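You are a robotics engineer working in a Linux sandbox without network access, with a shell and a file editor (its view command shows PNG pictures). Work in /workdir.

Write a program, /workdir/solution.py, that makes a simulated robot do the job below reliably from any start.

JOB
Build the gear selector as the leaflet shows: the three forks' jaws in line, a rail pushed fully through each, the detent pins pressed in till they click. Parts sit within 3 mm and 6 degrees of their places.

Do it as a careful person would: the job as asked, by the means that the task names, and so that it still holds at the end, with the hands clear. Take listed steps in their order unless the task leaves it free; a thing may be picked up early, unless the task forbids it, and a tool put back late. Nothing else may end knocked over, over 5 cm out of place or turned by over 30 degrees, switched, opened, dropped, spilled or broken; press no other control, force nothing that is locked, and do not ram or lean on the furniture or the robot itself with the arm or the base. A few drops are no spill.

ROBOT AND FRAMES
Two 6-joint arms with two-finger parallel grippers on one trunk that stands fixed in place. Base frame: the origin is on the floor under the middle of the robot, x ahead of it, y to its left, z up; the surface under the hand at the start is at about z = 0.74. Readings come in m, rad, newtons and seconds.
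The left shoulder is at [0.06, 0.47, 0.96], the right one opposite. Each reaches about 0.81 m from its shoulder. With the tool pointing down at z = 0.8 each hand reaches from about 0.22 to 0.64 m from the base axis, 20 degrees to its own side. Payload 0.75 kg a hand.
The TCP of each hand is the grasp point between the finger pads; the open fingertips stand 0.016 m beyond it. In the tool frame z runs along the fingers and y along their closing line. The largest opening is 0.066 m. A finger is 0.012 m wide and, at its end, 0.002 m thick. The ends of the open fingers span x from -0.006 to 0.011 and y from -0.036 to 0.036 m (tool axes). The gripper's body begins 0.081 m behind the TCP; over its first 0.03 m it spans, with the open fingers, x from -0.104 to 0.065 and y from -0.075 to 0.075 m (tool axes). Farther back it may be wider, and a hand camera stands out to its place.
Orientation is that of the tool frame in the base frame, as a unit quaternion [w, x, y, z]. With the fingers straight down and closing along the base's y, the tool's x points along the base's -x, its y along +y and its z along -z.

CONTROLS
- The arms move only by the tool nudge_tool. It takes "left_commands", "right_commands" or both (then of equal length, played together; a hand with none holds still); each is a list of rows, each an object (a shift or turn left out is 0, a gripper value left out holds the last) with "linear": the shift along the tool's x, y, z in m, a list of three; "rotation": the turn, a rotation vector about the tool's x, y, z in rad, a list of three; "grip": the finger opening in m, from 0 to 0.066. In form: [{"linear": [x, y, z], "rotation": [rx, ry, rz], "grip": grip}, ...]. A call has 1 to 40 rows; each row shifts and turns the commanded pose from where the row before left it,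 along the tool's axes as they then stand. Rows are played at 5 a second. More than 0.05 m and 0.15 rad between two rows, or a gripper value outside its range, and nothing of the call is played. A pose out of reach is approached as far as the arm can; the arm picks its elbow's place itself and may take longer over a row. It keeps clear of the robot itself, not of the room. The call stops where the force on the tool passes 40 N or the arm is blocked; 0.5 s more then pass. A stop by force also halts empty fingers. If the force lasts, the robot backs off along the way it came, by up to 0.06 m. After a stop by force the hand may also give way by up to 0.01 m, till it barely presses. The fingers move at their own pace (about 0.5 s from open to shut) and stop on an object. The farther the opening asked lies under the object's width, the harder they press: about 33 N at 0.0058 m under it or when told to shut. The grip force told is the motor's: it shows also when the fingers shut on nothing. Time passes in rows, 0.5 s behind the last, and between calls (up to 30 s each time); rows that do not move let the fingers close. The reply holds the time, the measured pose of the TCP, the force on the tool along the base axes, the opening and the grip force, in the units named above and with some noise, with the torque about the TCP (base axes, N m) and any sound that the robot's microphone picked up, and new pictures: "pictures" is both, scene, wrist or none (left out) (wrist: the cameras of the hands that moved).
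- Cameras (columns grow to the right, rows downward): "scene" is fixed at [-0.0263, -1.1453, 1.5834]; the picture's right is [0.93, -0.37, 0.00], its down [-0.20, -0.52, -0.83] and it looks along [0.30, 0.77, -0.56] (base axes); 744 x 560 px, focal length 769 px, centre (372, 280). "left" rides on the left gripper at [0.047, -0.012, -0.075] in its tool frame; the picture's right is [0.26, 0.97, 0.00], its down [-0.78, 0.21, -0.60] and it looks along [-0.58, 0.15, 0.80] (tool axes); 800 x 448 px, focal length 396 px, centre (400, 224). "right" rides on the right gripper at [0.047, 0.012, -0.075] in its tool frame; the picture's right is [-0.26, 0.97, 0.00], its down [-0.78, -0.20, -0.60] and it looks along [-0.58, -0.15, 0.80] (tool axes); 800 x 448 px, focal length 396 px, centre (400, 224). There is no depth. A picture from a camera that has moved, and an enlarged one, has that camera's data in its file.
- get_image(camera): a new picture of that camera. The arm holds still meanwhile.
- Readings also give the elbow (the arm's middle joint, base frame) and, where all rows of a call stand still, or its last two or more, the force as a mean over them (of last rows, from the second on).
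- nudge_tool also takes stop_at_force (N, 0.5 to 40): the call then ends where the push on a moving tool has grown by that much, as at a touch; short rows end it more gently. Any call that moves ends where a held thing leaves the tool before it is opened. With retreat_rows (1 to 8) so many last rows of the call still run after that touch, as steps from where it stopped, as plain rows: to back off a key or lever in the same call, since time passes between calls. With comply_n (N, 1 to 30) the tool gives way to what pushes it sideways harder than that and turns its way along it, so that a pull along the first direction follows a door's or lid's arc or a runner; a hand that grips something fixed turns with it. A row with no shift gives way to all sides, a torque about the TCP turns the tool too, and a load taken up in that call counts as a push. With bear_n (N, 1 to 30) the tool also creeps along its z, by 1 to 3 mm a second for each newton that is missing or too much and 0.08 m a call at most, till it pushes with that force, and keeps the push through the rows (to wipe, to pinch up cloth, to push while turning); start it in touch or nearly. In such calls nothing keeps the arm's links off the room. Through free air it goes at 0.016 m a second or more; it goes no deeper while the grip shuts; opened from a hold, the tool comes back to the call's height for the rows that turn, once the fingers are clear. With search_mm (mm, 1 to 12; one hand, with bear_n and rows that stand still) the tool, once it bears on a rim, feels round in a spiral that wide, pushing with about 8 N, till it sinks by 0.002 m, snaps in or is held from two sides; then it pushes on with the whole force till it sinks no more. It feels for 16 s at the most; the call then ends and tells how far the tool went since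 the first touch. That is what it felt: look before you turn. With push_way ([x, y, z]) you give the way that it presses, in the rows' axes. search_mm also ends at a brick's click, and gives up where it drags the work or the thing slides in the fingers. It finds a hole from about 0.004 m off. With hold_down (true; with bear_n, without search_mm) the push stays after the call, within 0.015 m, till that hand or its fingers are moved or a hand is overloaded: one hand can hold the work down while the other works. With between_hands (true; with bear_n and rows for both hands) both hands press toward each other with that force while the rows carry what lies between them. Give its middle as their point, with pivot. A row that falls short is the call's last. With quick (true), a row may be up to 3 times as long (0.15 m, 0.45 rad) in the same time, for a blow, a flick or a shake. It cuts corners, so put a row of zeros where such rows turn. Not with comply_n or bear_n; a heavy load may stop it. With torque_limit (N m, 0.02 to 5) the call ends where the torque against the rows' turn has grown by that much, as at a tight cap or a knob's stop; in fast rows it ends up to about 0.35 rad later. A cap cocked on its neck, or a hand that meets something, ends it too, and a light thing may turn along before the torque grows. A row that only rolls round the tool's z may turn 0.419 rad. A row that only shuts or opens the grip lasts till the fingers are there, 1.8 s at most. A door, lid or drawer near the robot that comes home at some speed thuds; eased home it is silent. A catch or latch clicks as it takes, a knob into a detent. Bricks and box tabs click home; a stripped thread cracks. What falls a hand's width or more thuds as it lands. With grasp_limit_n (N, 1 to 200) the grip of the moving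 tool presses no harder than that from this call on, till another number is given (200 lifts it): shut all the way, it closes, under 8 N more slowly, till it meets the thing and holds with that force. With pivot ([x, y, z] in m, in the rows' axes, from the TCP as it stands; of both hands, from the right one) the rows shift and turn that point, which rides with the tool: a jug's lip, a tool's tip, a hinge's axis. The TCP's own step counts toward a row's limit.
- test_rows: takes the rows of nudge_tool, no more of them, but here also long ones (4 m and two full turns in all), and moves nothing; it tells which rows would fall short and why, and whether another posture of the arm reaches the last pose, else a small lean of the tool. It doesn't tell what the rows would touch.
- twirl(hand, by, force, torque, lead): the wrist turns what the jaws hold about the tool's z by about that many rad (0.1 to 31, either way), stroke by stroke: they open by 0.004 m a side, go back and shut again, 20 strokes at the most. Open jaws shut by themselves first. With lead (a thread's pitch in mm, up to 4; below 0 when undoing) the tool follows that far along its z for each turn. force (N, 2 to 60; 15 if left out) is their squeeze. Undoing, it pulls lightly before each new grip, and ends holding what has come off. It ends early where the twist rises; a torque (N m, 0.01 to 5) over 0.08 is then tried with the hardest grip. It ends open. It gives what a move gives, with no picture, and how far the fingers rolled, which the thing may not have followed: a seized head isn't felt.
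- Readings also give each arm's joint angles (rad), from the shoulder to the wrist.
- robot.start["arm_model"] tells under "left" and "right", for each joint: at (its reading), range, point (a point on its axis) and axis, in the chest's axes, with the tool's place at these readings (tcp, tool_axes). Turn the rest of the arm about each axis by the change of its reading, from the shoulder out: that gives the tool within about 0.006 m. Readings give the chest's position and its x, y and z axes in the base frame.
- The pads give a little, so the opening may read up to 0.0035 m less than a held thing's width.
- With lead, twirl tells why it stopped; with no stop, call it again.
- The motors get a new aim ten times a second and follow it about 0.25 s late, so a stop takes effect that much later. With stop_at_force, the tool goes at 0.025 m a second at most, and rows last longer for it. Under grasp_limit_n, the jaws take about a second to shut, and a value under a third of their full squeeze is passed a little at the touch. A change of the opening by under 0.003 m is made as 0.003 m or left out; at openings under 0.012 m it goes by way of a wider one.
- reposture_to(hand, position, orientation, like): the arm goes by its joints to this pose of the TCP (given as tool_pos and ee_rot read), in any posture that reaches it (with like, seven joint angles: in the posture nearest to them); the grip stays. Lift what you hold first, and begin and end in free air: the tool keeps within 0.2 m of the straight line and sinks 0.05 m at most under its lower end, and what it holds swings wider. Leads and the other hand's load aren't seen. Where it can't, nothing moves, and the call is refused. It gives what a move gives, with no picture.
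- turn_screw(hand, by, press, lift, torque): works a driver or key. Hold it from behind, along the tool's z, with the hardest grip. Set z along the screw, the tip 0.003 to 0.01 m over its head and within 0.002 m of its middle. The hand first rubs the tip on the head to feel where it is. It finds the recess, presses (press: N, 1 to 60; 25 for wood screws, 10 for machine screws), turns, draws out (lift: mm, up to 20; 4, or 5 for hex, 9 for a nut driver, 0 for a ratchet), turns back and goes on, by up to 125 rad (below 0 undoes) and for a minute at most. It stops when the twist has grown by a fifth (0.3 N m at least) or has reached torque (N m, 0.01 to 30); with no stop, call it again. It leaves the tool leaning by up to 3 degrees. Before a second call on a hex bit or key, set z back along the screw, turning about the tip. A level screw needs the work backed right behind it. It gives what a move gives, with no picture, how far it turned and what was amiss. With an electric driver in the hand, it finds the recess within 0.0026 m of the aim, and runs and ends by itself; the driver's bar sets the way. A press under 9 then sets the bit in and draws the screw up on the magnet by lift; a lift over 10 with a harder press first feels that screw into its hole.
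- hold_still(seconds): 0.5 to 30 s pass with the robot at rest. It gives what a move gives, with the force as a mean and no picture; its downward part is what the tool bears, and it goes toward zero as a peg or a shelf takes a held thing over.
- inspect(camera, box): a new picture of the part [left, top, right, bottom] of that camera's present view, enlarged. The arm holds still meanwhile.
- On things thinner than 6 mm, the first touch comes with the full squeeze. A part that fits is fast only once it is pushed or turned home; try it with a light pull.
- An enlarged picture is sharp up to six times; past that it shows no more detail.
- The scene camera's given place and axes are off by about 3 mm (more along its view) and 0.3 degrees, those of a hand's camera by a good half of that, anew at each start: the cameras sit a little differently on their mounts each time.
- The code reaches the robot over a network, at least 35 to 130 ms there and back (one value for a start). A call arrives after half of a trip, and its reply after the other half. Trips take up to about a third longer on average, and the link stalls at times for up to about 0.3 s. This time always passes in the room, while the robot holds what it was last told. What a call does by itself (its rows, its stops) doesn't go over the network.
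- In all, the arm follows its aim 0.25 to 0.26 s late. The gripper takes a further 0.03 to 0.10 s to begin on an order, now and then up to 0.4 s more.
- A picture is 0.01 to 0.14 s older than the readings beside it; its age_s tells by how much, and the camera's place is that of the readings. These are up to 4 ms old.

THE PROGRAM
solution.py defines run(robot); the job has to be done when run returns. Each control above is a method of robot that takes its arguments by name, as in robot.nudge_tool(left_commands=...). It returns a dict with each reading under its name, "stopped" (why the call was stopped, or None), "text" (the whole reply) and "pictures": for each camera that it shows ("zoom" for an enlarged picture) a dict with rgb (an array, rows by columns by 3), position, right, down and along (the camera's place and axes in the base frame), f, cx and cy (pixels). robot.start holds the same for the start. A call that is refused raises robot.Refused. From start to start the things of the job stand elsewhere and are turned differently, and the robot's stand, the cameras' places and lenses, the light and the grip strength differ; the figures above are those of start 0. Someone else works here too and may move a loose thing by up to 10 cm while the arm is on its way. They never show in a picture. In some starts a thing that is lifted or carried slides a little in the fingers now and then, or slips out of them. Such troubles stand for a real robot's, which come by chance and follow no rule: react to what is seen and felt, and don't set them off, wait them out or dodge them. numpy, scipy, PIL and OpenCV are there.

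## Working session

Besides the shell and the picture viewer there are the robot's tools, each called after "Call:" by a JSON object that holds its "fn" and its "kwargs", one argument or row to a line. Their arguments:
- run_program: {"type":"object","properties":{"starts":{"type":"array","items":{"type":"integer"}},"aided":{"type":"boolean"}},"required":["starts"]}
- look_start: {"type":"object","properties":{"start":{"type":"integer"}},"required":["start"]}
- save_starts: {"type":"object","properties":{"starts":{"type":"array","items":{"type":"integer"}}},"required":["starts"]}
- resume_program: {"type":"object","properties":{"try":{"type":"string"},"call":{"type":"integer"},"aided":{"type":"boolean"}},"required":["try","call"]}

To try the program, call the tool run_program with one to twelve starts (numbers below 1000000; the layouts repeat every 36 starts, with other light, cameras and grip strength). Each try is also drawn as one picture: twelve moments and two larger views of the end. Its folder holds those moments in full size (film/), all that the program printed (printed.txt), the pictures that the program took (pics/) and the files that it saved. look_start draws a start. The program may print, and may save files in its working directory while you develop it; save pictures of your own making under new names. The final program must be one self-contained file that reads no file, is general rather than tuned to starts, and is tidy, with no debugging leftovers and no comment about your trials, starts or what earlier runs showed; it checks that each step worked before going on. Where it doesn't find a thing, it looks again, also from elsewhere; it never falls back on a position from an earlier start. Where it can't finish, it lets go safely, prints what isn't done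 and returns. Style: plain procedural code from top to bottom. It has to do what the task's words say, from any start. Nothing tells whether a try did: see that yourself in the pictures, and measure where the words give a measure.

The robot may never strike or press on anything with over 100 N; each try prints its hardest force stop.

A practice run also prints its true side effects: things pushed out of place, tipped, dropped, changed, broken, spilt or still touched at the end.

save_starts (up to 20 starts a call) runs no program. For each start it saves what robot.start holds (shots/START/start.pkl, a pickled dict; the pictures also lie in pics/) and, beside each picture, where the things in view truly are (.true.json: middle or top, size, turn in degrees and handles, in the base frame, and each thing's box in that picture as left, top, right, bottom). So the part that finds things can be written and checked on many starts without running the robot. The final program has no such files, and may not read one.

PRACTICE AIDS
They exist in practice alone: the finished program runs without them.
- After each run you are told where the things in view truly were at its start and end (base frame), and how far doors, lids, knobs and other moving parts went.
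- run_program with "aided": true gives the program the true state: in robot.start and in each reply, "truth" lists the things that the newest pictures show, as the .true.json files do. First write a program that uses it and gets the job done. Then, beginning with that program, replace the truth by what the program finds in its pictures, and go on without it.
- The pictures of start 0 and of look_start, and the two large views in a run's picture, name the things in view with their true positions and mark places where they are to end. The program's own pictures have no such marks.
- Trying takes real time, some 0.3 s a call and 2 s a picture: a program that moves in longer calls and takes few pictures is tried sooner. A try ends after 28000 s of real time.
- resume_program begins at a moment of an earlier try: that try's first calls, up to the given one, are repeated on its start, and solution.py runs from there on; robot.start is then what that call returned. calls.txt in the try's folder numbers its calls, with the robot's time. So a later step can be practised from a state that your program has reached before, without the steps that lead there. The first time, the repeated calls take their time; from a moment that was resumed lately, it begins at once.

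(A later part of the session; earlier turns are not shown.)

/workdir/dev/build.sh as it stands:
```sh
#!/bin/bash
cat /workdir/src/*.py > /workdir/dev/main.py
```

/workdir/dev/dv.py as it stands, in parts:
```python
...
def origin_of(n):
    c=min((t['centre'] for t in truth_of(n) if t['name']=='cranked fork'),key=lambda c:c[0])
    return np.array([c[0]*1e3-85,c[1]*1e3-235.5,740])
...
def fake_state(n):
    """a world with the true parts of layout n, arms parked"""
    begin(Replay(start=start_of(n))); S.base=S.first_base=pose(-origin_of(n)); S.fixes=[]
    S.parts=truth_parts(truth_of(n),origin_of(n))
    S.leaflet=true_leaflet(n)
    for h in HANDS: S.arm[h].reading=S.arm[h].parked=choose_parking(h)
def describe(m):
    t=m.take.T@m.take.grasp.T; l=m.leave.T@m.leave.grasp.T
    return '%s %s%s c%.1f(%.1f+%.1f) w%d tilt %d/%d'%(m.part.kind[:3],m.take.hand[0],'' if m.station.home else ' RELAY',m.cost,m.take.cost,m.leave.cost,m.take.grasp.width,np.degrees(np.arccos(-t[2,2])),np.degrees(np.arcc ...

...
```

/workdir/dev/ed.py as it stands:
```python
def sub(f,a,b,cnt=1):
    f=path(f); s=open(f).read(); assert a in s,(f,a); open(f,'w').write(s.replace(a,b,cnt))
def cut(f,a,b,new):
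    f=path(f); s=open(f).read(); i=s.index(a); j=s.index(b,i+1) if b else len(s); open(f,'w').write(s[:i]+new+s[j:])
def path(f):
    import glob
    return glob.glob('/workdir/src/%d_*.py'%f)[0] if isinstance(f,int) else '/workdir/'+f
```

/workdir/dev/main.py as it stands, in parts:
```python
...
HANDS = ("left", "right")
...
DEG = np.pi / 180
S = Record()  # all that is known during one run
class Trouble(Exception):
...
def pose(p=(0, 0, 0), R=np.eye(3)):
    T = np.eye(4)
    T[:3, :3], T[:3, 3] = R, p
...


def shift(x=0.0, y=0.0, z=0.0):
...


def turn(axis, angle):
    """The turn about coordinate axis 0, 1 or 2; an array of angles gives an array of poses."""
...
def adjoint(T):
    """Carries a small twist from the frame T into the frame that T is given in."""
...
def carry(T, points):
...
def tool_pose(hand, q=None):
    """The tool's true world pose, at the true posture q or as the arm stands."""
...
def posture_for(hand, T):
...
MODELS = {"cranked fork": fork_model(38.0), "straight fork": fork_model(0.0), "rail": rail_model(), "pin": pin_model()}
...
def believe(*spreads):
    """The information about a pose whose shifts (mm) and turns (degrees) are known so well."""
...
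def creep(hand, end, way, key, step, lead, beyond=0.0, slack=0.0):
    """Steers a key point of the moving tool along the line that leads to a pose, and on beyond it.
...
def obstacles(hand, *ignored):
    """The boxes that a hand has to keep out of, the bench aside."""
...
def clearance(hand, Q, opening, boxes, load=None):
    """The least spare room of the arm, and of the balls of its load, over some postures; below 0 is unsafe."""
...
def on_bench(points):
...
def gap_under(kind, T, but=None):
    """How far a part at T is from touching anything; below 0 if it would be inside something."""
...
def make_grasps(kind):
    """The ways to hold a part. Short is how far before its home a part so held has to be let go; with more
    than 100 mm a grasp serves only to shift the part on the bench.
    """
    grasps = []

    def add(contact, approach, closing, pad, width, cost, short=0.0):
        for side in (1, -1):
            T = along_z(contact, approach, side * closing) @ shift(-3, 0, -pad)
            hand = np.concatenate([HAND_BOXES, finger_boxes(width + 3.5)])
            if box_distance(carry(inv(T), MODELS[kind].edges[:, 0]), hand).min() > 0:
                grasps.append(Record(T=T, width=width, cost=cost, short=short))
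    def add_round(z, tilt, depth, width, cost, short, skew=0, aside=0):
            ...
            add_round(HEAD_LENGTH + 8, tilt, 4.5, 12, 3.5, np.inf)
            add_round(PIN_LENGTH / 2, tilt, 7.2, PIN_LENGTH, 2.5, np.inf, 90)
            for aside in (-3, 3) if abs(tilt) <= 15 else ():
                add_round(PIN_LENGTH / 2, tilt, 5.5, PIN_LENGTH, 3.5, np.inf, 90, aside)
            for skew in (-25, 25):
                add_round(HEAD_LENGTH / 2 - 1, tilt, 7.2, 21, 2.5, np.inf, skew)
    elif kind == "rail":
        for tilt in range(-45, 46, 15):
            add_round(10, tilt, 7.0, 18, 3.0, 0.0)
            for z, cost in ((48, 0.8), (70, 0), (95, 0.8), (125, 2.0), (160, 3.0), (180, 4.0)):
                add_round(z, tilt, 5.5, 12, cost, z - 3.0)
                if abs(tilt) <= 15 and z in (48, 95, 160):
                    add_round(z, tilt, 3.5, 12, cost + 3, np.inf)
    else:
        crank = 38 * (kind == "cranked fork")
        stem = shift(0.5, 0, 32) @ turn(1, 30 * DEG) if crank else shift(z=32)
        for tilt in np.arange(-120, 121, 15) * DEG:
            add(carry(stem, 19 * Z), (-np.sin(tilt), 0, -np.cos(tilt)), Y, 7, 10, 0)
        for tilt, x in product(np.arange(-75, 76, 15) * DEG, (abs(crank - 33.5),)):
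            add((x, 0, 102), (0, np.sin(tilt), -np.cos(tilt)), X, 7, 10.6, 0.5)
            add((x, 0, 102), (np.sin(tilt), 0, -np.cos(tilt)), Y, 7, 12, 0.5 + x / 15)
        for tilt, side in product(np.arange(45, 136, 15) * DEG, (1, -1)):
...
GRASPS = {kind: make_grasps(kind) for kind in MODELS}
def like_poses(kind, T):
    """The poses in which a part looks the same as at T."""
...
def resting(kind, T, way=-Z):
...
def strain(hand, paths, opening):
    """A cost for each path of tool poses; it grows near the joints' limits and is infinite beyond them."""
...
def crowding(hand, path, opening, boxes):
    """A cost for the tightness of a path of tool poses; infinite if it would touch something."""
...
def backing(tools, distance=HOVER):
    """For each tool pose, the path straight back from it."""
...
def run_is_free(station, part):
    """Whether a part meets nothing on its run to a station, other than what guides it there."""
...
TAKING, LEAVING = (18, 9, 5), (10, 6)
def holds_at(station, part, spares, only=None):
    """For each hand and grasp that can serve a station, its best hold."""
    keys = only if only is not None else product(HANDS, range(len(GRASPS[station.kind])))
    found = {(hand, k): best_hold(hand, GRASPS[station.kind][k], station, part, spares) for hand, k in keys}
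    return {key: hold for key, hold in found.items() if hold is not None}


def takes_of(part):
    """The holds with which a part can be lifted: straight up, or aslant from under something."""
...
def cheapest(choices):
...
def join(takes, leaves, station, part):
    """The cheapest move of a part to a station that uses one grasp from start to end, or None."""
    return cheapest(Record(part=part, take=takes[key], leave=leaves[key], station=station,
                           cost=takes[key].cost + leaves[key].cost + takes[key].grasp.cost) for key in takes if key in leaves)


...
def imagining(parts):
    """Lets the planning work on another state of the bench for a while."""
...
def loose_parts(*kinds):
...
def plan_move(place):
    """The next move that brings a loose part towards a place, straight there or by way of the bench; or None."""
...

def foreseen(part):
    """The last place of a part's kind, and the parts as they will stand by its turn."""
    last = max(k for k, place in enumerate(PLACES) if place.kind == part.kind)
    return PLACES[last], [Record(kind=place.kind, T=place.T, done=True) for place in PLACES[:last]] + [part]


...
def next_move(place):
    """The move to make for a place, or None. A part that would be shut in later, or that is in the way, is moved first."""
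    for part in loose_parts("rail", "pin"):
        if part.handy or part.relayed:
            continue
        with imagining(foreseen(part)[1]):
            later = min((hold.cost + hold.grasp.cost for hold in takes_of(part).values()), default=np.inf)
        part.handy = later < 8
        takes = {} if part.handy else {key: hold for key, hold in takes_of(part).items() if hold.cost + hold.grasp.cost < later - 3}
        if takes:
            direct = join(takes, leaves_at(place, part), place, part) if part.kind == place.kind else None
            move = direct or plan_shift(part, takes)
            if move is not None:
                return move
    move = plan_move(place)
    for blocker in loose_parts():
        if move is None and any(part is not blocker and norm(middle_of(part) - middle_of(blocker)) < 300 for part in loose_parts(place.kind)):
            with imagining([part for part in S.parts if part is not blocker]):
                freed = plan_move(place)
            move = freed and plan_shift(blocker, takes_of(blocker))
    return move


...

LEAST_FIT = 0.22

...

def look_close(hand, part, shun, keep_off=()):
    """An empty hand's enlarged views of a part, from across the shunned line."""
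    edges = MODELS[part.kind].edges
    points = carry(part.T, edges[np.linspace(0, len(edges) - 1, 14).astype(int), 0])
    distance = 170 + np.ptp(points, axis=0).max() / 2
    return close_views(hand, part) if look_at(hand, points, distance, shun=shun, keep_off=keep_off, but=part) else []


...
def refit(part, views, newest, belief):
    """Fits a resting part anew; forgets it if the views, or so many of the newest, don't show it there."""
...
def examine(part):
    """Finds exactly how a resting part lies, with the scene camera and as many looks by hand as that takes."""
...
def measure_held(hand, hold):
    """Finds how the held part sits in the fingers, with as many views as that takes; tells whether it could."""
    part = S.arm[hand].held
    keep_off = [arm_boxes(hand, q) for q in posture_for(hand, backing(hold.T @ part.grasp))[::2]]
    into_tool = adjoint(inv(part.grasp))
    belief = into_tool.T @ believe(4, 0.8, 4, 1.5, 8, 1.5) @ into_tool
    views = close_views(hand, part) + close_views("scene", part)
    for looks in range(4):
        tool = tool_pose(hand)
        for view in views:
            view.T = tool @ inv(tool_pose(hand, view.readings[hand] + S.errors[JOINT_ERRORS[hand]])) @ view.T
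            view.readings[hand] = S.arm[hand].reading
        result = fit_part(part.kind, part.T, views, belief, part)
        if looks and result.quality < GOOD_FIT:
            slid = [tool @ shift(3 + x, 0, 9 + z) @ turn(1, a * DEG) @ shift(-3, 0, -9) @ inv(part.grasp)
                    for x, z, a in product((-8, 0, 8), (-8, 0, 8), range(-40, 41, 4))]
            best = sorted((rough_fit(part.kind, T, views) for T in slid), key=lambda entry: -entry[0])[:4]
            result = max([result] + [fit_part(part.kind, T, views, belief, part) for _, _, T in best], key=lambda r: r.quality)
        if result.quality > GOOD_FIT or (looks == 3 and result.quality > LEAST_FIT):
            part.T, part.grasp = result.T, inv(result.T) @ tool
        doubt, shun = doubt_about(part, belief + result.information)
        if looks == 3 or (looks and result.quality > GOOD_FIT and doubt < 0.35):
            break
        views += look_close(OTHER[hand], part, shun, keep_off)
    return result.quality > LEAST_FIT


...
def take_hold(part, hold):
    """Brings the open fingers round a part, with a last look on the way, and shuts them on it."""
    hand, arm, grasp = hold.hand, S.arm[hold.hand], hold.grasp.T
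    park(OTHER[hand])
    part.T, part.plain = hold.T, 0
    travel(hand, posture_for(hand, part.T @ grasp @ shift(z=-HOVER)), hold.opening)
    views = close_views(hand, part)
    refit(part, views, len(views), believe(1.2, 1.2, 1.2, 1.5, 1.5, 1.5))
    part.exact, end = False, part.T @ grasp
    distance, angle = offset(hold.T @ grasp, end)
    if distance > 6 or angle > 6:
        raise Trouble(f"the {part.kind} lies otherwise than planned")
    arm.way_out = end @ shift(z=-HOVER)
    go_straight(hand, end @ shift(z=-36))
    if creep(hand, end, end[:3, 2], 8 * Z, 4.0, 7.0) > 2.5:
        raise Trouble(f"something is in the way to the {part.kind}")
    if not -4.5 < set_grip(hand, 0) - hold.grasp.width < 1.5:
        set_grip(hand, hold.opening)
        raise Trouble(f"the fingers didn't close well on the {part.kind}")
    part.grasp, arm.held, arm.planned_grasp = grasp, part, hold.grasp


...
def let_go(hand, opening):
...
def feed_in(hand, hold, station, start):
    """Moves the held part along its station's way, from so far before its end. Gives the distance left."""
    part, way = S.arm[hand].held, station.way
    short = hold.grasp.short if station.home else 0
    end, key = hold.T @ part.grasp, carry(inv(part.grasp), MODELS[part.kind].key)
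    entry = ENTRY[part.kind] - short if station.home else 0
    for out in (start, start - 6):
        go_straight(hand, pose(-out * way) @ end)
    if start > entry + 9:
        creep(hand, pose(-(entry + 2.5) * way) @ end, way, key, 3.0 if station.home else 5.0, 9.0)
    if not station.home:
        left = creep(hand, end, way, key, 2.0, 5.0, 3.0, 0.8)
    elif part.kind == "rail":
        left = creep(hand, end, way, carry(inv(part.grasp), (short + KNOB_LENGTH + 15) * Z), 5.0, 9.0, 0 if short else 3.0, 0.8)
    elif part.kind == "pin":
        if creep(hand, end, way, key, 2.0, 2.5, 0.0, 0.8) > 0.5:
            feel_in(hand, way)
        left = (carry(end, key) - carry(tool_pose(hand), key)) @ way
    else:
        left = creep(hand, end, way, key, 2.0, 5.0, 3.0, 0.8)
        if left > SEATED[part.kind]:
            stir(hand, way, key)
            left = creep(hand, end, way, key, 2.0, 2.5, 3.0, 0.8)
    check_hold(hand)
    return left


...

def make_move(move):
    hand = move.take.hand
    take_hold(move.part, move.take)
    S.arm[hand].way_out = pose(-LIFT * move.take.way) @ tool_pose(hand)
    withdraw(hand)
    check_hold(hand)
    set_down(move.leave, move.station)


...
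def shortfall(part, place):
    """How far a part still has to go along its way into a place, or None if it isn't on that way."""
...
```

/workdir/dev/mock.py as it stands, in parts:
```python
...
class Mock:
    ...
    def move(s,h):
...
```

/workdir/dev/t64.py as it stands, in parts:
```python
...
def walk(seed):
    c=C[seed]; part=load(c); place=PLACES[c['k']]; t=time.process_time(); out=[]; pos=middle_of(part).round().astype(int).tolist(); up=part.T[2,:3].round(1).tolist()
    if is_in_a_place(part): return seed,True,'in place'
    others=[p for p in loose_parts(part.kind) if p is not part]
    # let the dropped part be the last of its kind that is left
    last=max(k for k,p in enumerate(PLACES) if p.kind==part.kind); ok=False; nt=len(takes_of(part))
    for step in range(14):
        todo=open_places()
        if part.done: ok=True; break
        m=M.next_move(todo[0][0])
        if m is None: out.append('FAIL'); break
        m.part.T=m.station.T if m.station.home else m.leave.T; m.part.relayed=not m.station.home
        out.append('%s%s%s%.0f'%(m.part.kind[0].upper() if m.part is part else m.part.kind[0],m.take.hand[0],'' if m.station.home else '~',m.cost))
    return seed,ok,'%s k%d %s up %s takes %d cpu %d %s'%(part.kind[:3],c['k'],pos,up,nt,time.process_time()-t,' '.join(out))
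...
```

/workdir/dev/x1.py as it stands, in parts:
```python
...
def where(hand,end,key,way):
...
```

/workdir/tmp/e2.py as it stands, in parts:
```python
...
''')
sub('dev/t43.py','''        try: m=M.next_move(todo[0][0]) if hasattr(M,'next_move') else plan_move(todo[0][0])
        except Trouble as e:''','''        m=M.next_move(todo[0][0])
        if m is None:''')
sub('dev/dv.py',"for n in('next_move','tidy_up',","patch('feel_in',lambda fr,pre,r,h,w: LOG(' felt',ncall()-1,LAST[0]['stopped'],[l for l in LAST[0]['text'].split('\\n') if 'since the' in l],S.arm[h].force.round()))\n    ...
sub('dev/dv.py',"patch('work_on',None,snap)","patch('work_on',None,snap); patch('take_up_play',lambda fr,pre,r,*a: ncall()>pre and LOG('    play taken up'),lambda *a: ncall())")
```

```bash
cd /workdir; PYTHONPATH=dev python3 - <<'E'
from ed import *
sub(70,'''            add_round(10, tilt, 7.0, 18, 3.0, 0.0)
            for z, cost in ((48, 0.8), (70, 0), (95, 0.8), (125, 2.0), (160, 3.0), (180, 4.0)):
                add_round(z, tilt, 5.5, 12, cost, z - 3.0)
                if abs(tilt) <= 15 and z in (48, 95, 160):
                    add_round(z, tilt, 3.5, 12, cost + 3, np.inf)
''','''            add_round(10, tilt, 7.0, 18, np.inf, 0.0)
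            for z, cost in ((48, 1.2), (70, 0), (95, 0.8), (125, 2.0), (150, 3.5)):
                add_round(z, tilt, 5.5, 12, cost, z - 3.0)
            for z in range(48, 154, 15) if abs(tilt) <= 15 else ():
                add_round(z, tilt, 3.0, 12, 3 + abs(z - 100) / 25, np.inf)
''')
sub(80,'''    refit(part, views, len(views), believe(1.2, 1.2, 1.2, 1.5, 1.5, 1.5))
''','''    refit(part, views, len(views), belief_about(grasp, 1.5, 1.5, 1.5, *[0.6 if part.kind == "rail" else 1.5] * 3))
''')
sub(80,'''    into_tool = adjoint(inv(part.grasp))
    belief = into_tool.T @ believe(4, 0.8, 4, 1.5, 8, 1.5) @ into_tool
''','''    belief = belief_about(part.grasp, 4, 0.8, 4, 1.5, 8, 1.5)
''')
sub(80,'''def look_close(hand''','''def belief_about(grasp, *spreads):
    """The information about a part's pose when it is known so well about the axes of a grasp."""
    into_tool = adjoint(inv(grasp))
    return into_tool.T @ believe(*spreads) @ into_tool


def look_close(hand''')
sub(80,'''        if result.quality > GOOD_FIT or (looks == 3 and result.quality > LEAST_FIT):''','''        if result.quality > (FAIR_FIT if looks < 3 else LEAST_FIT):''')
sub(80,'''(looks and result.quality > GOOD_FIT and doubt < 0.35)''','''(looks and result.quality > FAIR_FIT and doubt < 0.35)''')
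sub(80,'LEAST_FIT = 0.22','FAIR_FIT, LEAST_FIT = 0.3, 0.22')
E
grep -n "grasp.cost" src/*.py
```

```text
src/70_plan.py:171:                           cost=takes[key].cost + leaves[key].cost + takes[key].grasp.cost) for key in takes if key in leaves)
src/70_plan.py:213:        return np.array([strain(hold.hand, poses @ hold.grasp.T, hold.grasp.width + 10).min(1) + hold.cost + hold.grasp.cost
src/70_plan.py:274:            later = min((hold.cost + hold.grasp.cost for hold in takes_of(part).values()), default=np.inf)
src/70_plan.py:276:        takes = {} if part.handy else {key: hold for key, hold in takes_of(part).items() if hold.cost + hold.grasp.cost < later - 3}
```

```bash
cd /workdir; grep -H "TROUBLE" runs/0[23]*/log.txt | sed 's/runs\///; s/\/log.txt:TROUBLE in//' | cut -c1-120; for k in cra str rai pin; do echo $k $(cat runs/0[23]*/log.txt | grep -c "^MOVE [0-9]* $k"); done
```

```text
020_start2 follow 343 the right arm was stopped: stopped in row 9 (right hand): the held thing left the tool; the comman
020_start2 tidy_up 343 the cranked fork has slipped out of the fingers
020_start2 set_down 468 the cranked fork doesn't go in
020_start2 take_hold 752 something is in the way to the rail
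020_start2 follow 791 the right arm was stopped: stopped in row 2 (right hand): the force on the tool passed its limit a
020_start2 take_hold 806 the rail lies otherwise than planned
020_start2 take_hold 825 something is in the way to the rail
020_start2 take_hold 845 something is in the way to the rail
022_start3 set_down 575 the right arm was stopped: stopped in row 12 (right hand): the held thing left the tool; the com
022_start3 tidy_up 575 the rail has slipped out of the fingers
022_start3 plan_move 1095 no way to bring a pin to its place
022_start3 plan_move 1101 no way to bring a pin to its place
022_start3 plan_move 1107 no way to bring a pin to its place
022_start3 plan_move 1113 no way to bring a pin to its place
022_start3 plan_move 1119 no way to bring a pin to its place
022_start3 plan_move 1125 no way to bring a pin to its place
022_start5 examine 664 the straight fork isn't where it was
022_start5 examine 678 the cranked fork isn't where it was
022_start5 examine 692 the cranked fork isn't where it was
022_start5 plan_move 757 no way to bring a cranked fork to its place
022_start5 plan_move 763 no way to bring a cranked fork to its place
022_start5 plan_move 769 no way to bring a cranked fork to its place
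022_start5 plan_move 775 no way to bring a cranked fork to its place
022_start5 plan_move 781 no way to bring a cranked fork to its place
025_start3 take_hold 1119 the pin isn't where it was
025_start3 next_move 1265 no way to bring a pin to its place
025_start3 next_move 1271 no way to bring a pin to its place
025_start3 next_move 1277 no way to bring a pin to its place
025_start3 next_move 1283 no way to bring a pin to its place
025_start3 next_move 1289 no way to bring a pin to its place
025_start3 next_move 1295 no way to bring a pin to its place
025_start3 next_move 1301 no way to bring a pin to its place
026_start3 examine 1199 the pin isn't where it was
026_start3 set_down 1343 the pin has slid too far in the fingers
026_start3 tidy_up 1344 no place to lay the pin down
026_start3 tidy_up 1344 no place to lay the pin down
026_start3 tidy_up 1344 no place to lay the pin down
026_start3 tidy_up 1344 no place to lay the pin down
026_start3 tidy_up 1344 no place to lay the pin down
026_start3 tidy_up 1344 no place to lay the pin down
027_start3 take_hold 1107 the pin isn't where it was
028_start3 take_hold 1107 the pin isn't where it was
029_start3 make_move 1180 the left arm was stopped: stopped in row 6 (left hand): the force on the tool passed its limit
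029_start3 tidy_up 1184 the left arm was stopped: stopped in row 7 (left hand): the held thing left the tool; the comman
029_start3 tidy_up 1184 the pin has slipped out of the fingers
029_start3 take_hold 1220 something is in the way to the pin
030_start3 take_hold 1119 the pin isn't where it was
031_start100 examine 582 the rail isn't where it was
031_start100 examine 805 the rail isn't where it was
031_start100 examine 827 the rail isn't where it was
031_start100 examine 849 the rail isn't where it was
031_start100 examine 871 the rail isn't where it was
031_start100 examine 893 the rail isn't where it was
031_start100 examine 915 the rail isn't where it was
031_start100 examine 937 the rail isn't where it was
031_start100 examine 959 the rail isn't where it was
031_start100 examine 981 the rail isn't where it was
031_start100 examine 1003 the rail isn't where it was
031_start100 examine 1025 the rail isn't where it was
031_start100 examine 1062 the rail isn't where it was
031_start100 examine 1084 the rail isn't where it was
031_start100 examine 1106 the rail isn't where it was
031_start100 examine 1128 the rail isn't where it was
031_start100 examine 1150 the rail isn't where it was
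031_start100 examine 1172 the rail isn't where it was
031_start102 take_hold 161 the straight fork lies otherwise than planned
031_start102 take_hold 193 the straight fork lies otherwise than planned
031_start102 take_hold 225 the straight fork lies otherwise than planned
031_start102 set_down 522 the right arm was stopped: stopped in row 39 (right hand): the held thing left the tool; the c
031_start102 tidy_up 522 the rail has slipped out of the fingers
031_start102 set_down 808 the rail has slid too far in the fingers
031_start102 steer 1130 the right arm was stopped: stopped in row 2 (right hand): the force on the tool passed its limit
031_start102 examine 1153 the rail isn't where it was
031_start102 examine 1180 the rail isn't where it was
031_start102 examine 1212 the rail isn't where it was
031_start102 examine 1239 the rail isn't where it was
031_start102 examine 1271 the rail isn't where it was
031_start102 examine 1298 the rail isn't where it was
031_start102 examine 1330 the rail isn't where it was
031_start102 examine 1363 the rail isn't where it was
031_start102 examine 1390 the rail isn't where it was
031_start102 examine 1422 the rail isn't where it was
031_start102 examine 1449 the rail isn't where it was
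031_start102 examine 1481 the rail isn't where it was
031_start102 examine 1507 the rail isn't where it was
031_start102 examine 1539 the rail isn't where it was
031_start102 examine 1576 the rail isn't where it was
031_start102 examine 1608 the rail isn't where it was
031_start102 examine 1635 the rail isn't where it was
031_start103 examine 75 the rail isn't where it was
031_start103 examine 156 the cranked fork isn't where it was
031_start103 examine 832 the rail isn't where it was
031_start103 examine 875 the rail isn't where it was
031_start103 examine 897 the rail isn't where it was
031_start103 examine 940 the rail isn't where it was
031_start103 examine 962 the rail isn't where it was
031_start103 examine 1005 the rail isn't where it was
031_start103 examine 1027 the rail isn't where it was
031_start103 examine 1065 the rail isn't where it was
031_start103 examine 1087 the rail isn't where it was
031_start103 examine 1130 the rail isn't where it was
031_start103 examine 1152 the rail isn't where it was
031_start103 examine 1190 the rail isn't where it was
031_start103 examine 1212 the rail isn't where it was
031_start103 examine 1255 the rail isn't where it was
031_start103 examine 1277 the rail isn't where it was
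031_start103 examine 1315 the rail isn't where it was
031_start103 examine 1337 the rail isn't where it was
032_start117 take_hold 430 the rail isn't where it was
032_start117 work_on 854 no way to bring a rail to its place
032_start120 set_down 377 the right arm was stopped: stopped in row 19 (right hand): the held thing left the tool; the c
032_start120 tidy_up 377 the rail has slipped out of the fingers
032_start120 take_hold 761 the rail lies otherwise than planned
032_start120 set_down 798 the right arm was stopped: stopped in row 18 (right hand): the arm was blocked; the commanded 
032_start120 take_hold 1073 the fingers didn't close well on the pin
032_start120 examine 1088 the pin isn't where it was
032_start123 make_move 165 the left arm was stopped: stopped in row 7 (left hand): the held thing left the tool; the com
032_start123 tidy_up 165 the cranked fork has slipped out of the fingers
032_start123 set_down 936 the right arm was stopped: stopped in row 31 (right hand): the held thing left the tool; the c
032_start123 tidy_up 936 the rail has slipped out of the fingers
032_start123 examine 963 the rail isn't where it was
032_start123 work_on 1027 no way to bring a rail to its place
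032_start123 work_on 1065 no way to bring a rail to its place
032_start123 work_on 1103 no way to bring a rail to its place
032_start123 work_on 1141 no way to bring a rail to its place
032_start123 work_on 1179 no way to bring a rail to its place
032_start123 work_on 1217 no way to bring a rail to its place
032_start123 work_on 1255 no way to bring a rail to its place
032_start123 work_on 1293 no way to bring a rail to its place
032_start123 work_on 1332 no way to bring a rail to its place
032_start123 work_on 1370 no way to bring a rail to its place
032_start123 work_on 1409 no way to bring a rail to its place
032_start123 work_on 1448 no way to bring a rail to its place
032_start123 work_on 1488 no way to bring a rail to its place
032_start123 work_on 1526 no way to bring a rail to its place
032_start125 examine 138 the rail isn't where it was
032_start127 examine 139 the rail isn't where it was
032_start127 examine 1491 the pin isn't where it was
032_start127 work_on 1554 no way to bring a pin to its place
032_start127 work_on 1588 no way to bring a pin to its place
032_start127 work_on 1622 no way to bring a pin to its place
032_start127 work_on 1656 no way to bring a pin to its place
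032_start127 work_on 1690 no way to bring a pin to its place
032_start127 work_on 1724 no way to bring a pin to its place
032_start127 work_on 1758 no way to bring a pin to its place
032_start127 work_on 1792 no way to bring a pin to its place
032_start127 work_on 1826 no way to bring a pin to its place
032_start127 work_on 1860 no way to bring a pin to its place
032_start127 work_on 1894 no way to bring a pin to its place
032_start127 work_on 1928 no way to bring a pin to its place
032_start127 work_on 1962 no way to bring a pin to its place
032_start127 work_on 1996 no way to bring a pin to its place
032_start127 work_on 2069 no way to bring a pin to its place
032_start131 examine 153 the rail isn't where it was
032_start131 make_move 346 the left arm was stopped: stopped in row 9 (left hand): the held thing left the tool; the com
032_start131 tidy_up 346 the cranked fork has slipped out of the fingers
032_start131 work_on 410 no way to bring a cranked fork to its place
032_start131 work_on 444 no way to bring a cranked fork to its place
032_start131 work_on 478 no way to bring a cranked fork to its place
032_start131 work_on 512 no way to bring a cranked fork to its place
032_start131 work_on 546 no way to bring a cranked fork to its place
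032_start131 work_on 580 no way to bring a cranked fork to its place
032_start131 work_on 614 no way to bring a cranked fork to its place
032_start131 work_on 648 no way to bring a cranked fork to its place
032_start131 work_on 682 no way to bring a cranked fork to its place
032_start131 work_on 716 no way to bring a cranked fork to its place
032_start131 work_on 750 no way to bring a cranked fork to its place
032_start131 work_on 784 no way to bring a cranked fork to its place
032_start131 work_on 818 no way to bring a cranked fork to its place
032_start131 work_on 852 no way to bring a cranked fork to its place
032_start131 work_on 886 no way to bring a cranked fork to its place
cra 50
str 21
rai 51
pin 59
```

```bash
cd /workdir; PYTHONPATH=dev python3 - <<'E'
from ed import *
sub(70,'''    keys = only if only is not None else product(HANDS, range(len(GRASPS[station.kind])))
''','''    keys = only if only is not None else [(hand, k) for hand in HANDS for k, grasp in enumerate(GRASPS[station.kind]) if grasp.cost < np.inf]
''')
sub(70,'''    than 100 mm a grasp serves only to shift the part on the bench.
''','''    than 100 mm a grasp serves only to shift the part on the bench. A rail is never lifted by its knob: it would droop.
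''')
sub(80,'''        left = (carry(end, key) - carry(tool_pose(hand), key)) @ way
''','''        gap = shortfall(part, station) if measure_held(hand, hold) else None
        left = gap - short + 1 if gap is not None and part.T[:3, 2] @ way > np.cos(10 * DEG) else 6.0
''')
E
bash dev/build.sh; cat tmp/t43_all.txt; python3 - <<'E'
import sys; sys.path.insert(0,'/workdir/dev')
from dv import *
print({k:len(v) for k,v in GRASPS.items()})
E
```

```text
0 cpu 56 cl3 sl5 cl~6 cr3 rr1 rr1 rl~7 rr1 pl3 pr4 pr~8 pr3
1 cpu 53 cl3 sl3 cl3 rr1 rr2 rr~6 rr1 pl4 pl~7 pl3 pl~10 pl3
{'cranked fork': 159, 'straight fork': 200, 'rail': 128, 'pin': 84}
```

```bash
cd /workdir; pkill -f t43.py; export OMP_NUM_THREADS=1 OPENBLAS_NUM_THREADS=1; cd dev; (python t43.py $(seq 0 17) > ../tmp/t43_a.txt 2>&1 & python t43.py $(seq 18 35) > ../tmp/t43_b.txt 2>&1; wait); cat ../tmp/t43_a.txt ../tmp/t43_b.txt
```

```text
Still running in the background as job /tmp/bash_jobs.1000/35f0d9c6439f (pid 10481).
```

```bash
cd /workdir; cat tmp/t43_a.txt tmp/t43_b.txt
```

```text
0 cpu 65 rr~8 cl3 sl5 cl~6 cr3 rr1 rr1 rr1 pl3 pr4 pr~8 pr3
1 cpu 61 cl3 sl3 cl3 rr1 rr2 rr~6 rr1 pl4 pl~7 pl3 pl~10 pl3
2 cpu 51 cl3 sr3 cl~6 cr3 rr2 rr2 rr~6 rr1 pl3 pl4 pr3
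3 cpu 60 cl3 sr3 cl~6 cr3 rr1 rr2 rr3 pl4 pl4 pr~7 pr3
4 cpu 57 cl3 sl4 cl~6 cr3 rr1 rr2 rr~9 rr1 pl4 pl~4 pl3 pl~7 pl3
5 cpu 60 cl3 sl3 cl~6 cr3 rr1 rr3 rr~6 rr1 pl3 pl~4 pl3 pr5
6 cpu 58 cl3 sl6 cl~6 cr3 rr1 rr2 rr2 pl3 pl4 pr~4 pr3
7 cpu 63 cl3 sr3 cl~6 cr3 rr2 rr2 rr3 pl5 pl~4 pl3 pl~8 pl3
8 cpu 72 cl3 sr4 cl~6 cr3 rr1 rr2 rr2 pl3 pr~4 pr3 pl8
9 cpu 65 cl3 sl3 cl~6 cr3 rr1 rr2 rr2 pl~8 pl3 pl~12 pl3 FAIL pin []
10 cpu 65 cl3 sl3 cl~7 cr3 rr1 rr2 rr6 pr4 pr~5 pr3 pl~7 pl3
11 cpu 54 cl3 sr3 cl~6 cr3 rr2 rr2 rr3 pl3 pl3 pl~8 pl3
12 cpu 73 cl3 sl4 cl4 rr1 rr2 rr2 pl3 pl~7 pl3 pl~9 pl3
13 cpu 64 cl3 sr3 cr5 rr1 rr2 rr2 pl3 pl3 pr~16 pr3
14 cpu 62 cl4 sr3 cl~7 cr3 rr2 rr2 rr8 pr4 pl~6 pl3 pl8
15 cpu 56 cl3 sl3 cl4 rr2 rr2 rl~9 rr2 pl3 pl3 pl~7 pl3
16 cpu 55 cl3 sl5 cl~6 cr3 rr2 rr2 rr3 pl3 pl3 pr3
17 cpu 64 cl3 sl4 cl~6 cr3 rr1 rr2 rr3 pr~6 pl3 pr~7 pl3 pl~7 pl3
18 cpu 57 cl3 sr3 cl~8 cr3 rr1 rr2 rr2 pl4 pl5 pr~9 pr3
19 cpu 63 cl3 sl5 cl~6 cr3 rr1 rr2 rr2 pl4 pl4 pr~4 pr3
20 cpu 91 cl3 sl3 cl3 rr1 rr2 rr2 pl~6 pl3 pl~6 pl3 pr~13 pr4
21 cpu 77 cl3 sr3 cr4 rr1 rr2 rr3 pl3 pr~5 pr3 pr~9 pr3
22 cpu 47 cl3 sr3 cl~6 cr3 rr1 rr2 rr4 pl3 pl4 pl~4 pl3
23 cpu 58 cl3 sl3 cl~6 cr3 rr1 rl~5 rr1 rr~6 rr1 pl4 pl4 pl~5 pl3
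24 cpu 86 cl3 sl3 cl~6 cr3 rr1 rr2 rr2 pl~5 pl3 pl~10 pl3 pl~14 pl3
25 cpu 60 cl3 sl6 cl~6 cr3 rr1 rr2 rr2 pl3 pl4 pr~4 pr3
26 cpu 76 cl3 sl4 cl~6 cr3 rr1 rr2 rr~8 rr1 pl3 pl~8 pl3 pr~18 pr4
27 cpu 64 cl3 sr3 cl3 rr1 rr2 rr2 pl3 pl~5 pl3 pr~6 pr4
28 cpu 49 cl3 sl3 cl~6 cr3 rr1 rr2 rr2 pl3 pl3 pl3
29 cpu 96 cl4 cl~7 sl~8 sr3 cr3 rr1 rr2 rr2 pr~4 pr3 pr~4 pr3 pr~14 pr3
30 cpu 46 cl3 sr4 cl~6 cr3 rr1 rr2 rl~5 rr1 pl3 pl4 pl~7 pl3
31 cpu 59 cl3 sl6 cl~6 cr3 rr1 rr2 rr~3 rr1 pl4 pl5 pl~8 pl3
32 cpu 74 cl3 sl3 cl4 rr2 rr2 rr2 pl3 pr~9 pr5 pl~9 pl3
33 cpu 51 cl3 sr4 cl~6 cr3 rr1 rr2 rr~3 rr1 pl3 pl4 pl4
34 cpu 49 cl3 sl3 cl3 rr1 rr2 rr3 pl3 pl3 pl~4 pl3
35 cpu 23 cl3 sl3 cl~6 cr3 rr1 rr2 FAIL rail [([159.0, -30.0, 7.0], 0)]
```

```bash
cd /workdir; cat dev/t65.py; python3 - <<'E'
import sys; sys.path.insert(0,'/workdir/dev')
from dv import *
fake_state(35)
print('origin',origin_of(35))
for p in S.parts:
    print(p.kind, carry(p.T,np.array([[0,0,0],MODELS[p.kind].key])).round().tolist())
print(S.leaflet.round(2))
E
```

```text
from t64 import *
print({k:len(v) for k,v in GRASPS.items()})
for seed in map(int,sys.argv[1:]):
    part=load(C[seed]); print('==',seed,part.kind,carry(inv(S.base),middle_of(part)).round(),part.T[:3,2].round(2),part.T[:3,1].round(2))
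    for h in HANDS:
      out=[]
      for k,g in enumerate(GRASPS[part.kind]):
        T=(like_poses(part.kind,part.T)@g.T); T=T[T[:,2,2].argmin()]
        if T[2,2]>-.3 or abs(T[2,1])>.5: continue
        st=strain(h,backing(T[None]),g.width+5)[0]
        tips=carry(T,np.array([(x,s*(g.width/2+5.5),16) for x in(-3,9.5) for s in(-1,1)]))[:,2].min()
        if st==np.inf: out.append('%d:w%d,t%d:%s'%(k,g.width,np.degrees(np.arccos(-T[2,2])),'tips%.0f'%tips if tips<.3 else 'reach')); continue
        Q=posture_for(h,backing(T)); b=np.concatenate([obstacles(h,part),carry_boxes(part.T,MODELS[part.kind].boxes)])
        out.append('%d:w%d,t%d:c%.1f/%.1f'%(k,g.width,np.degrees(np.arccos(-T[2,2])),clearance(h,Q,g.width+5,obstacles(h,part)),clearance(h,Q,g.width+5,b)))
      if h==nearer_hand(middle_of(part)): print(h,*out)
origin [420.  -10.5 740. ]
cranked fork [[85.0, 205.0, 4.0], [85.0, 205.0, 4.0]]
straight fork [[-101.0, 212.0, 0.0], [-101.0, 212.0, 0.0]]
cranked fork [[145.0, 205.0, 4.0], [145.0, 205.0, 4.0]]
rail [[86.0, -180.0, 9.0], [-130.0, -115.0, 5.0]]
rail [[-105.0, -240.0, 9.0], [117.0, -279.0, 9.0]]
rail [[149.0, 82.0, 9.0], [169.0, -143.0, 5.0]]
pin [[27.0, 330.0, 9.0], [4.0, 315.0, 9.0]]
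pin [[-155.0, 92.0, 9.0], [-128.0, 95.0, 9.0]]
pin [[187.0, 147.0, 9.0], [213.0, 157.0, 9.0]]
[[  0.98  -0.18  -0.   272.47]
 [  0.18   0.98  -0.     2.18]
 [  0.     0.     1.     0.04]
 [  0.     0.     0.     1.  ]]
```

View /workdir/shots/35/pics/000_scene.png

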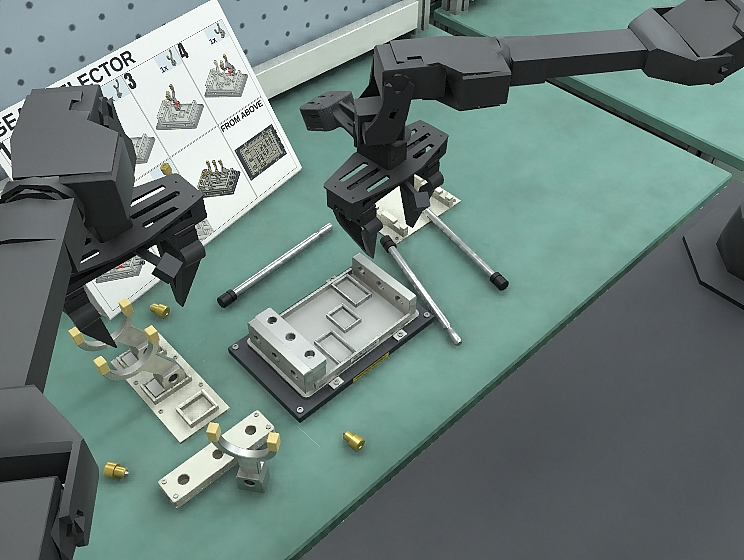

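```bash
cd /workdir; cat > dev/t67.py <<'E'
from dv import *
fake_state(int(sys.argv[1])); part=S.parts[int(sys.argv[2])]
print(part.kind, len(takes_of(part)))
for h in HANDS:
    out=[]
    for k,g in enumerate(GRASPS[part.kind]):
        Ts=like_poses(part.kind,part.T)@g.T
        lift=np.array([shift(z=s) for s in (0,13,26,40)])@Ts[:,None]
        a,b=strain(h,lift,g.width),strain(h,backing(Ts),g.width+5)
        if (a+b).min()==np.inf:
            if a.min()<np.inf or b.min()<np.inf: out.append('z%d t%d %s'%(carry(g.T,np.array([3,0,10]))[2],np.degrees(np.arcsin(g.T[2,2])),'lift' if b.min()<np.inf else 'back'))
            continue
        c=[clearance(h,posture_for(h,backing(Ts[j])),g.width+5,obstacles(h,part)) for j in np.where(a+b<np.inf)[0]]
        out.append('z%d t%d s%.1f c%.1f'%(carry(g.T,np.array([3,0,10]))[2],np.degrees(np.arcsin(g.T[2,2])),(a+b).min()/2,max(c)))
    print(h,' | '.join(out))
E
cd dev; python t67.py 35 5
```

```text
rail 0
left z47 t14 back | z47 t14 back | z9 t29 s1.7 c-2.7 | z9 t29 s1.5 c-27.4 | z8 t45 s1.1 c-16.4 | z8 t45 s1.1 c-27.3
right z138 t0 back | z138 t0 back
```

```bash
cd /workdir; PYTHONPATH=dev python3 - <<'E'
from ed import *
sub(70,'''            add_round(10, tilt, 7.0, 18, np.inf, 0.0)
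''','''            add_round(10, tilt, 7.0, 18, np.inf, 0.0)
            for z, depth in product((34, 178, 211), (5.5, 3.0)):
                add_round(z, tilt, depth, 12, np.inf, np.inf)
''')
sub(70,''' A rail is never lifted by its knob: it would droop.
''',''' With an infinite cost it isn't fit for lifting.
''')
sub(70,'''    return cheapest(Record(part=part, take=takes[key], leave=leaves[key], station=station,
''','''    return cheapest(Record(part=part, take=takes[key], leave=leaves[key], station=station, dragged=False,
''')
sub(70,'''def foreseen(part):''','''def plan_drag(part):
    """A move that drags a part over the bench to where it can be lifted, or None."""
    kind, moves = part.kind, []
    holds = holds_at(Record(kind=kind, T=part.T, way=-Z, run=3.0, home=False), part, TAKING, product(HANDS, range(len(GRASPS[kind]))))
    heading = np.arctan2(part.T[1, 2], part.T[0, 2])
    for distance, bearing in product((60, 120), heading + np.arange(8) * 45 * DEG):
        way = turn(2, bearing)[:3, 0]
        start, end = Record(kind=kind, T=part.T, way=-way, run=distance, home=False), resting(kind, pose(distance * way) @ part.T, way)
        if not (holds and run_is_free(start, part) and on_bench(carry(end.T, MODELS[kind].edges[::40, 0])).all()
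                and abs(gap_under(kind, end.T, part)) < 3.5):
            continue
        takes = holds_at(start, part, TAKING, sorted(holds, key=lambda key: holds[key].cost)[:8])
        for take in sorted(takes.values(), key=lambda hold: hold.cost):
            leave = Record(T=pose(distance * way) @ take.T, way=way, grasp=take.grasp)
            back = backing(leave.T @ take.grasp.T)
            if strain(take.hand, back[None], take.opening)[0] + crowding(take.hand, back, take.opening, obstacles(take.hand, part)) < np.inf:
                moved = Record(kind=kind, T=end.T, done=False)
                with imagining([moved if other is part else other for other in S.parts]):
                    later = [hold.cost + hold.grasp.cost for hold in takes_of(moved).values()]
                if later:
                    moves.append(Record(part=part, take=take, leave=leave, station=end, dragged=True, cost=take.cost + min(later) + distance / 100))
                break
    return cheapest(moves)


def foreseen(part):''')
sub(70,'''    move = plan_move(place)
    for blocker''','''    move = plan_move(place) or cheapest(plan_drag(part) for part in loose_parts(place.kind))
    for blocker''')
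sub(80,'''def make_move(move):
    hand = move.take.hand
    take_hold(move.part, move.take)
''','''def drag(move):
    """Drags the held part over the bench and lets it go."""
    hand, part = move.take.hand, move.part
    part.relayed = True
    try:
        creep(hand, pose(move.leave.T[:3, 3] - move.take.T[:3, 3] + 2 * Z) @ tool_pose(hand), move.leave.way, 16 * Z, 6.0, 12.0, 0.0, 0.5)
    finally:
        let_go(hand, move.take.opening)
    examine(part)


def make_move(move):
    hand = move.take.hand
    take_hold(move.part, move.take)
    if move.dragged:
        return drag(move)
''')
sub('dev/dv.py',"""'' if m.station.home else ' RELAY',m.cost,m.take.cost,m.leave.cost,m.take.grasp.width,""","""'' if m.station.home else ' DRAG' if m.dragged else ' RELAY',m.cost,m.take.cost,getattr(m.leave,'cost',0),m.take.grasp.width,""")
sub('dev/dv.py',"""w%d tilt %d/%d'%(""","""w%d tilt %d/%d z%d'%(""")
sub('dev/dv.py',"""np.degrees(np.arccos(min(1,-l[2,2]))))""","""np.degrees(np.arccos(min(1,-l[2,2]))),carry(m.take.grasp.T,np.array([3,0,10]))[2])""")
sub('dev/t43.py',"'' if m.station.home else '~'","'' if m.station.home else '=' if m.dragged else '~'")
sub('dev/t64.py',"'' if m.station.home else '~'","'' if m.station.home else '=' if m.dragged else '~'")
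E
bash dev/build.sh; export OMP_NUM_THREADS=1 OPENBLAS_NUM_THREADS=1; cd dev; python t43.py 35 & python t43.py 14 10; wait
```

```text
35 cpu 54 cl3 sl3 cl~6 cr3 rr1 rr2 rl=4 rl~4 rr1 pl3 pl5 pl~4 pl3
14 cpu 60 cl4 sr3 cl~7 cr3 rr2 rr2 rr8 pr4 pl~6 pl3 pl8
10 cpu 57 cl3 sl3 cl~7 cr3 rr1 rr2 rr6 pr4 pr~5 pr3 pl~7 pl3
```

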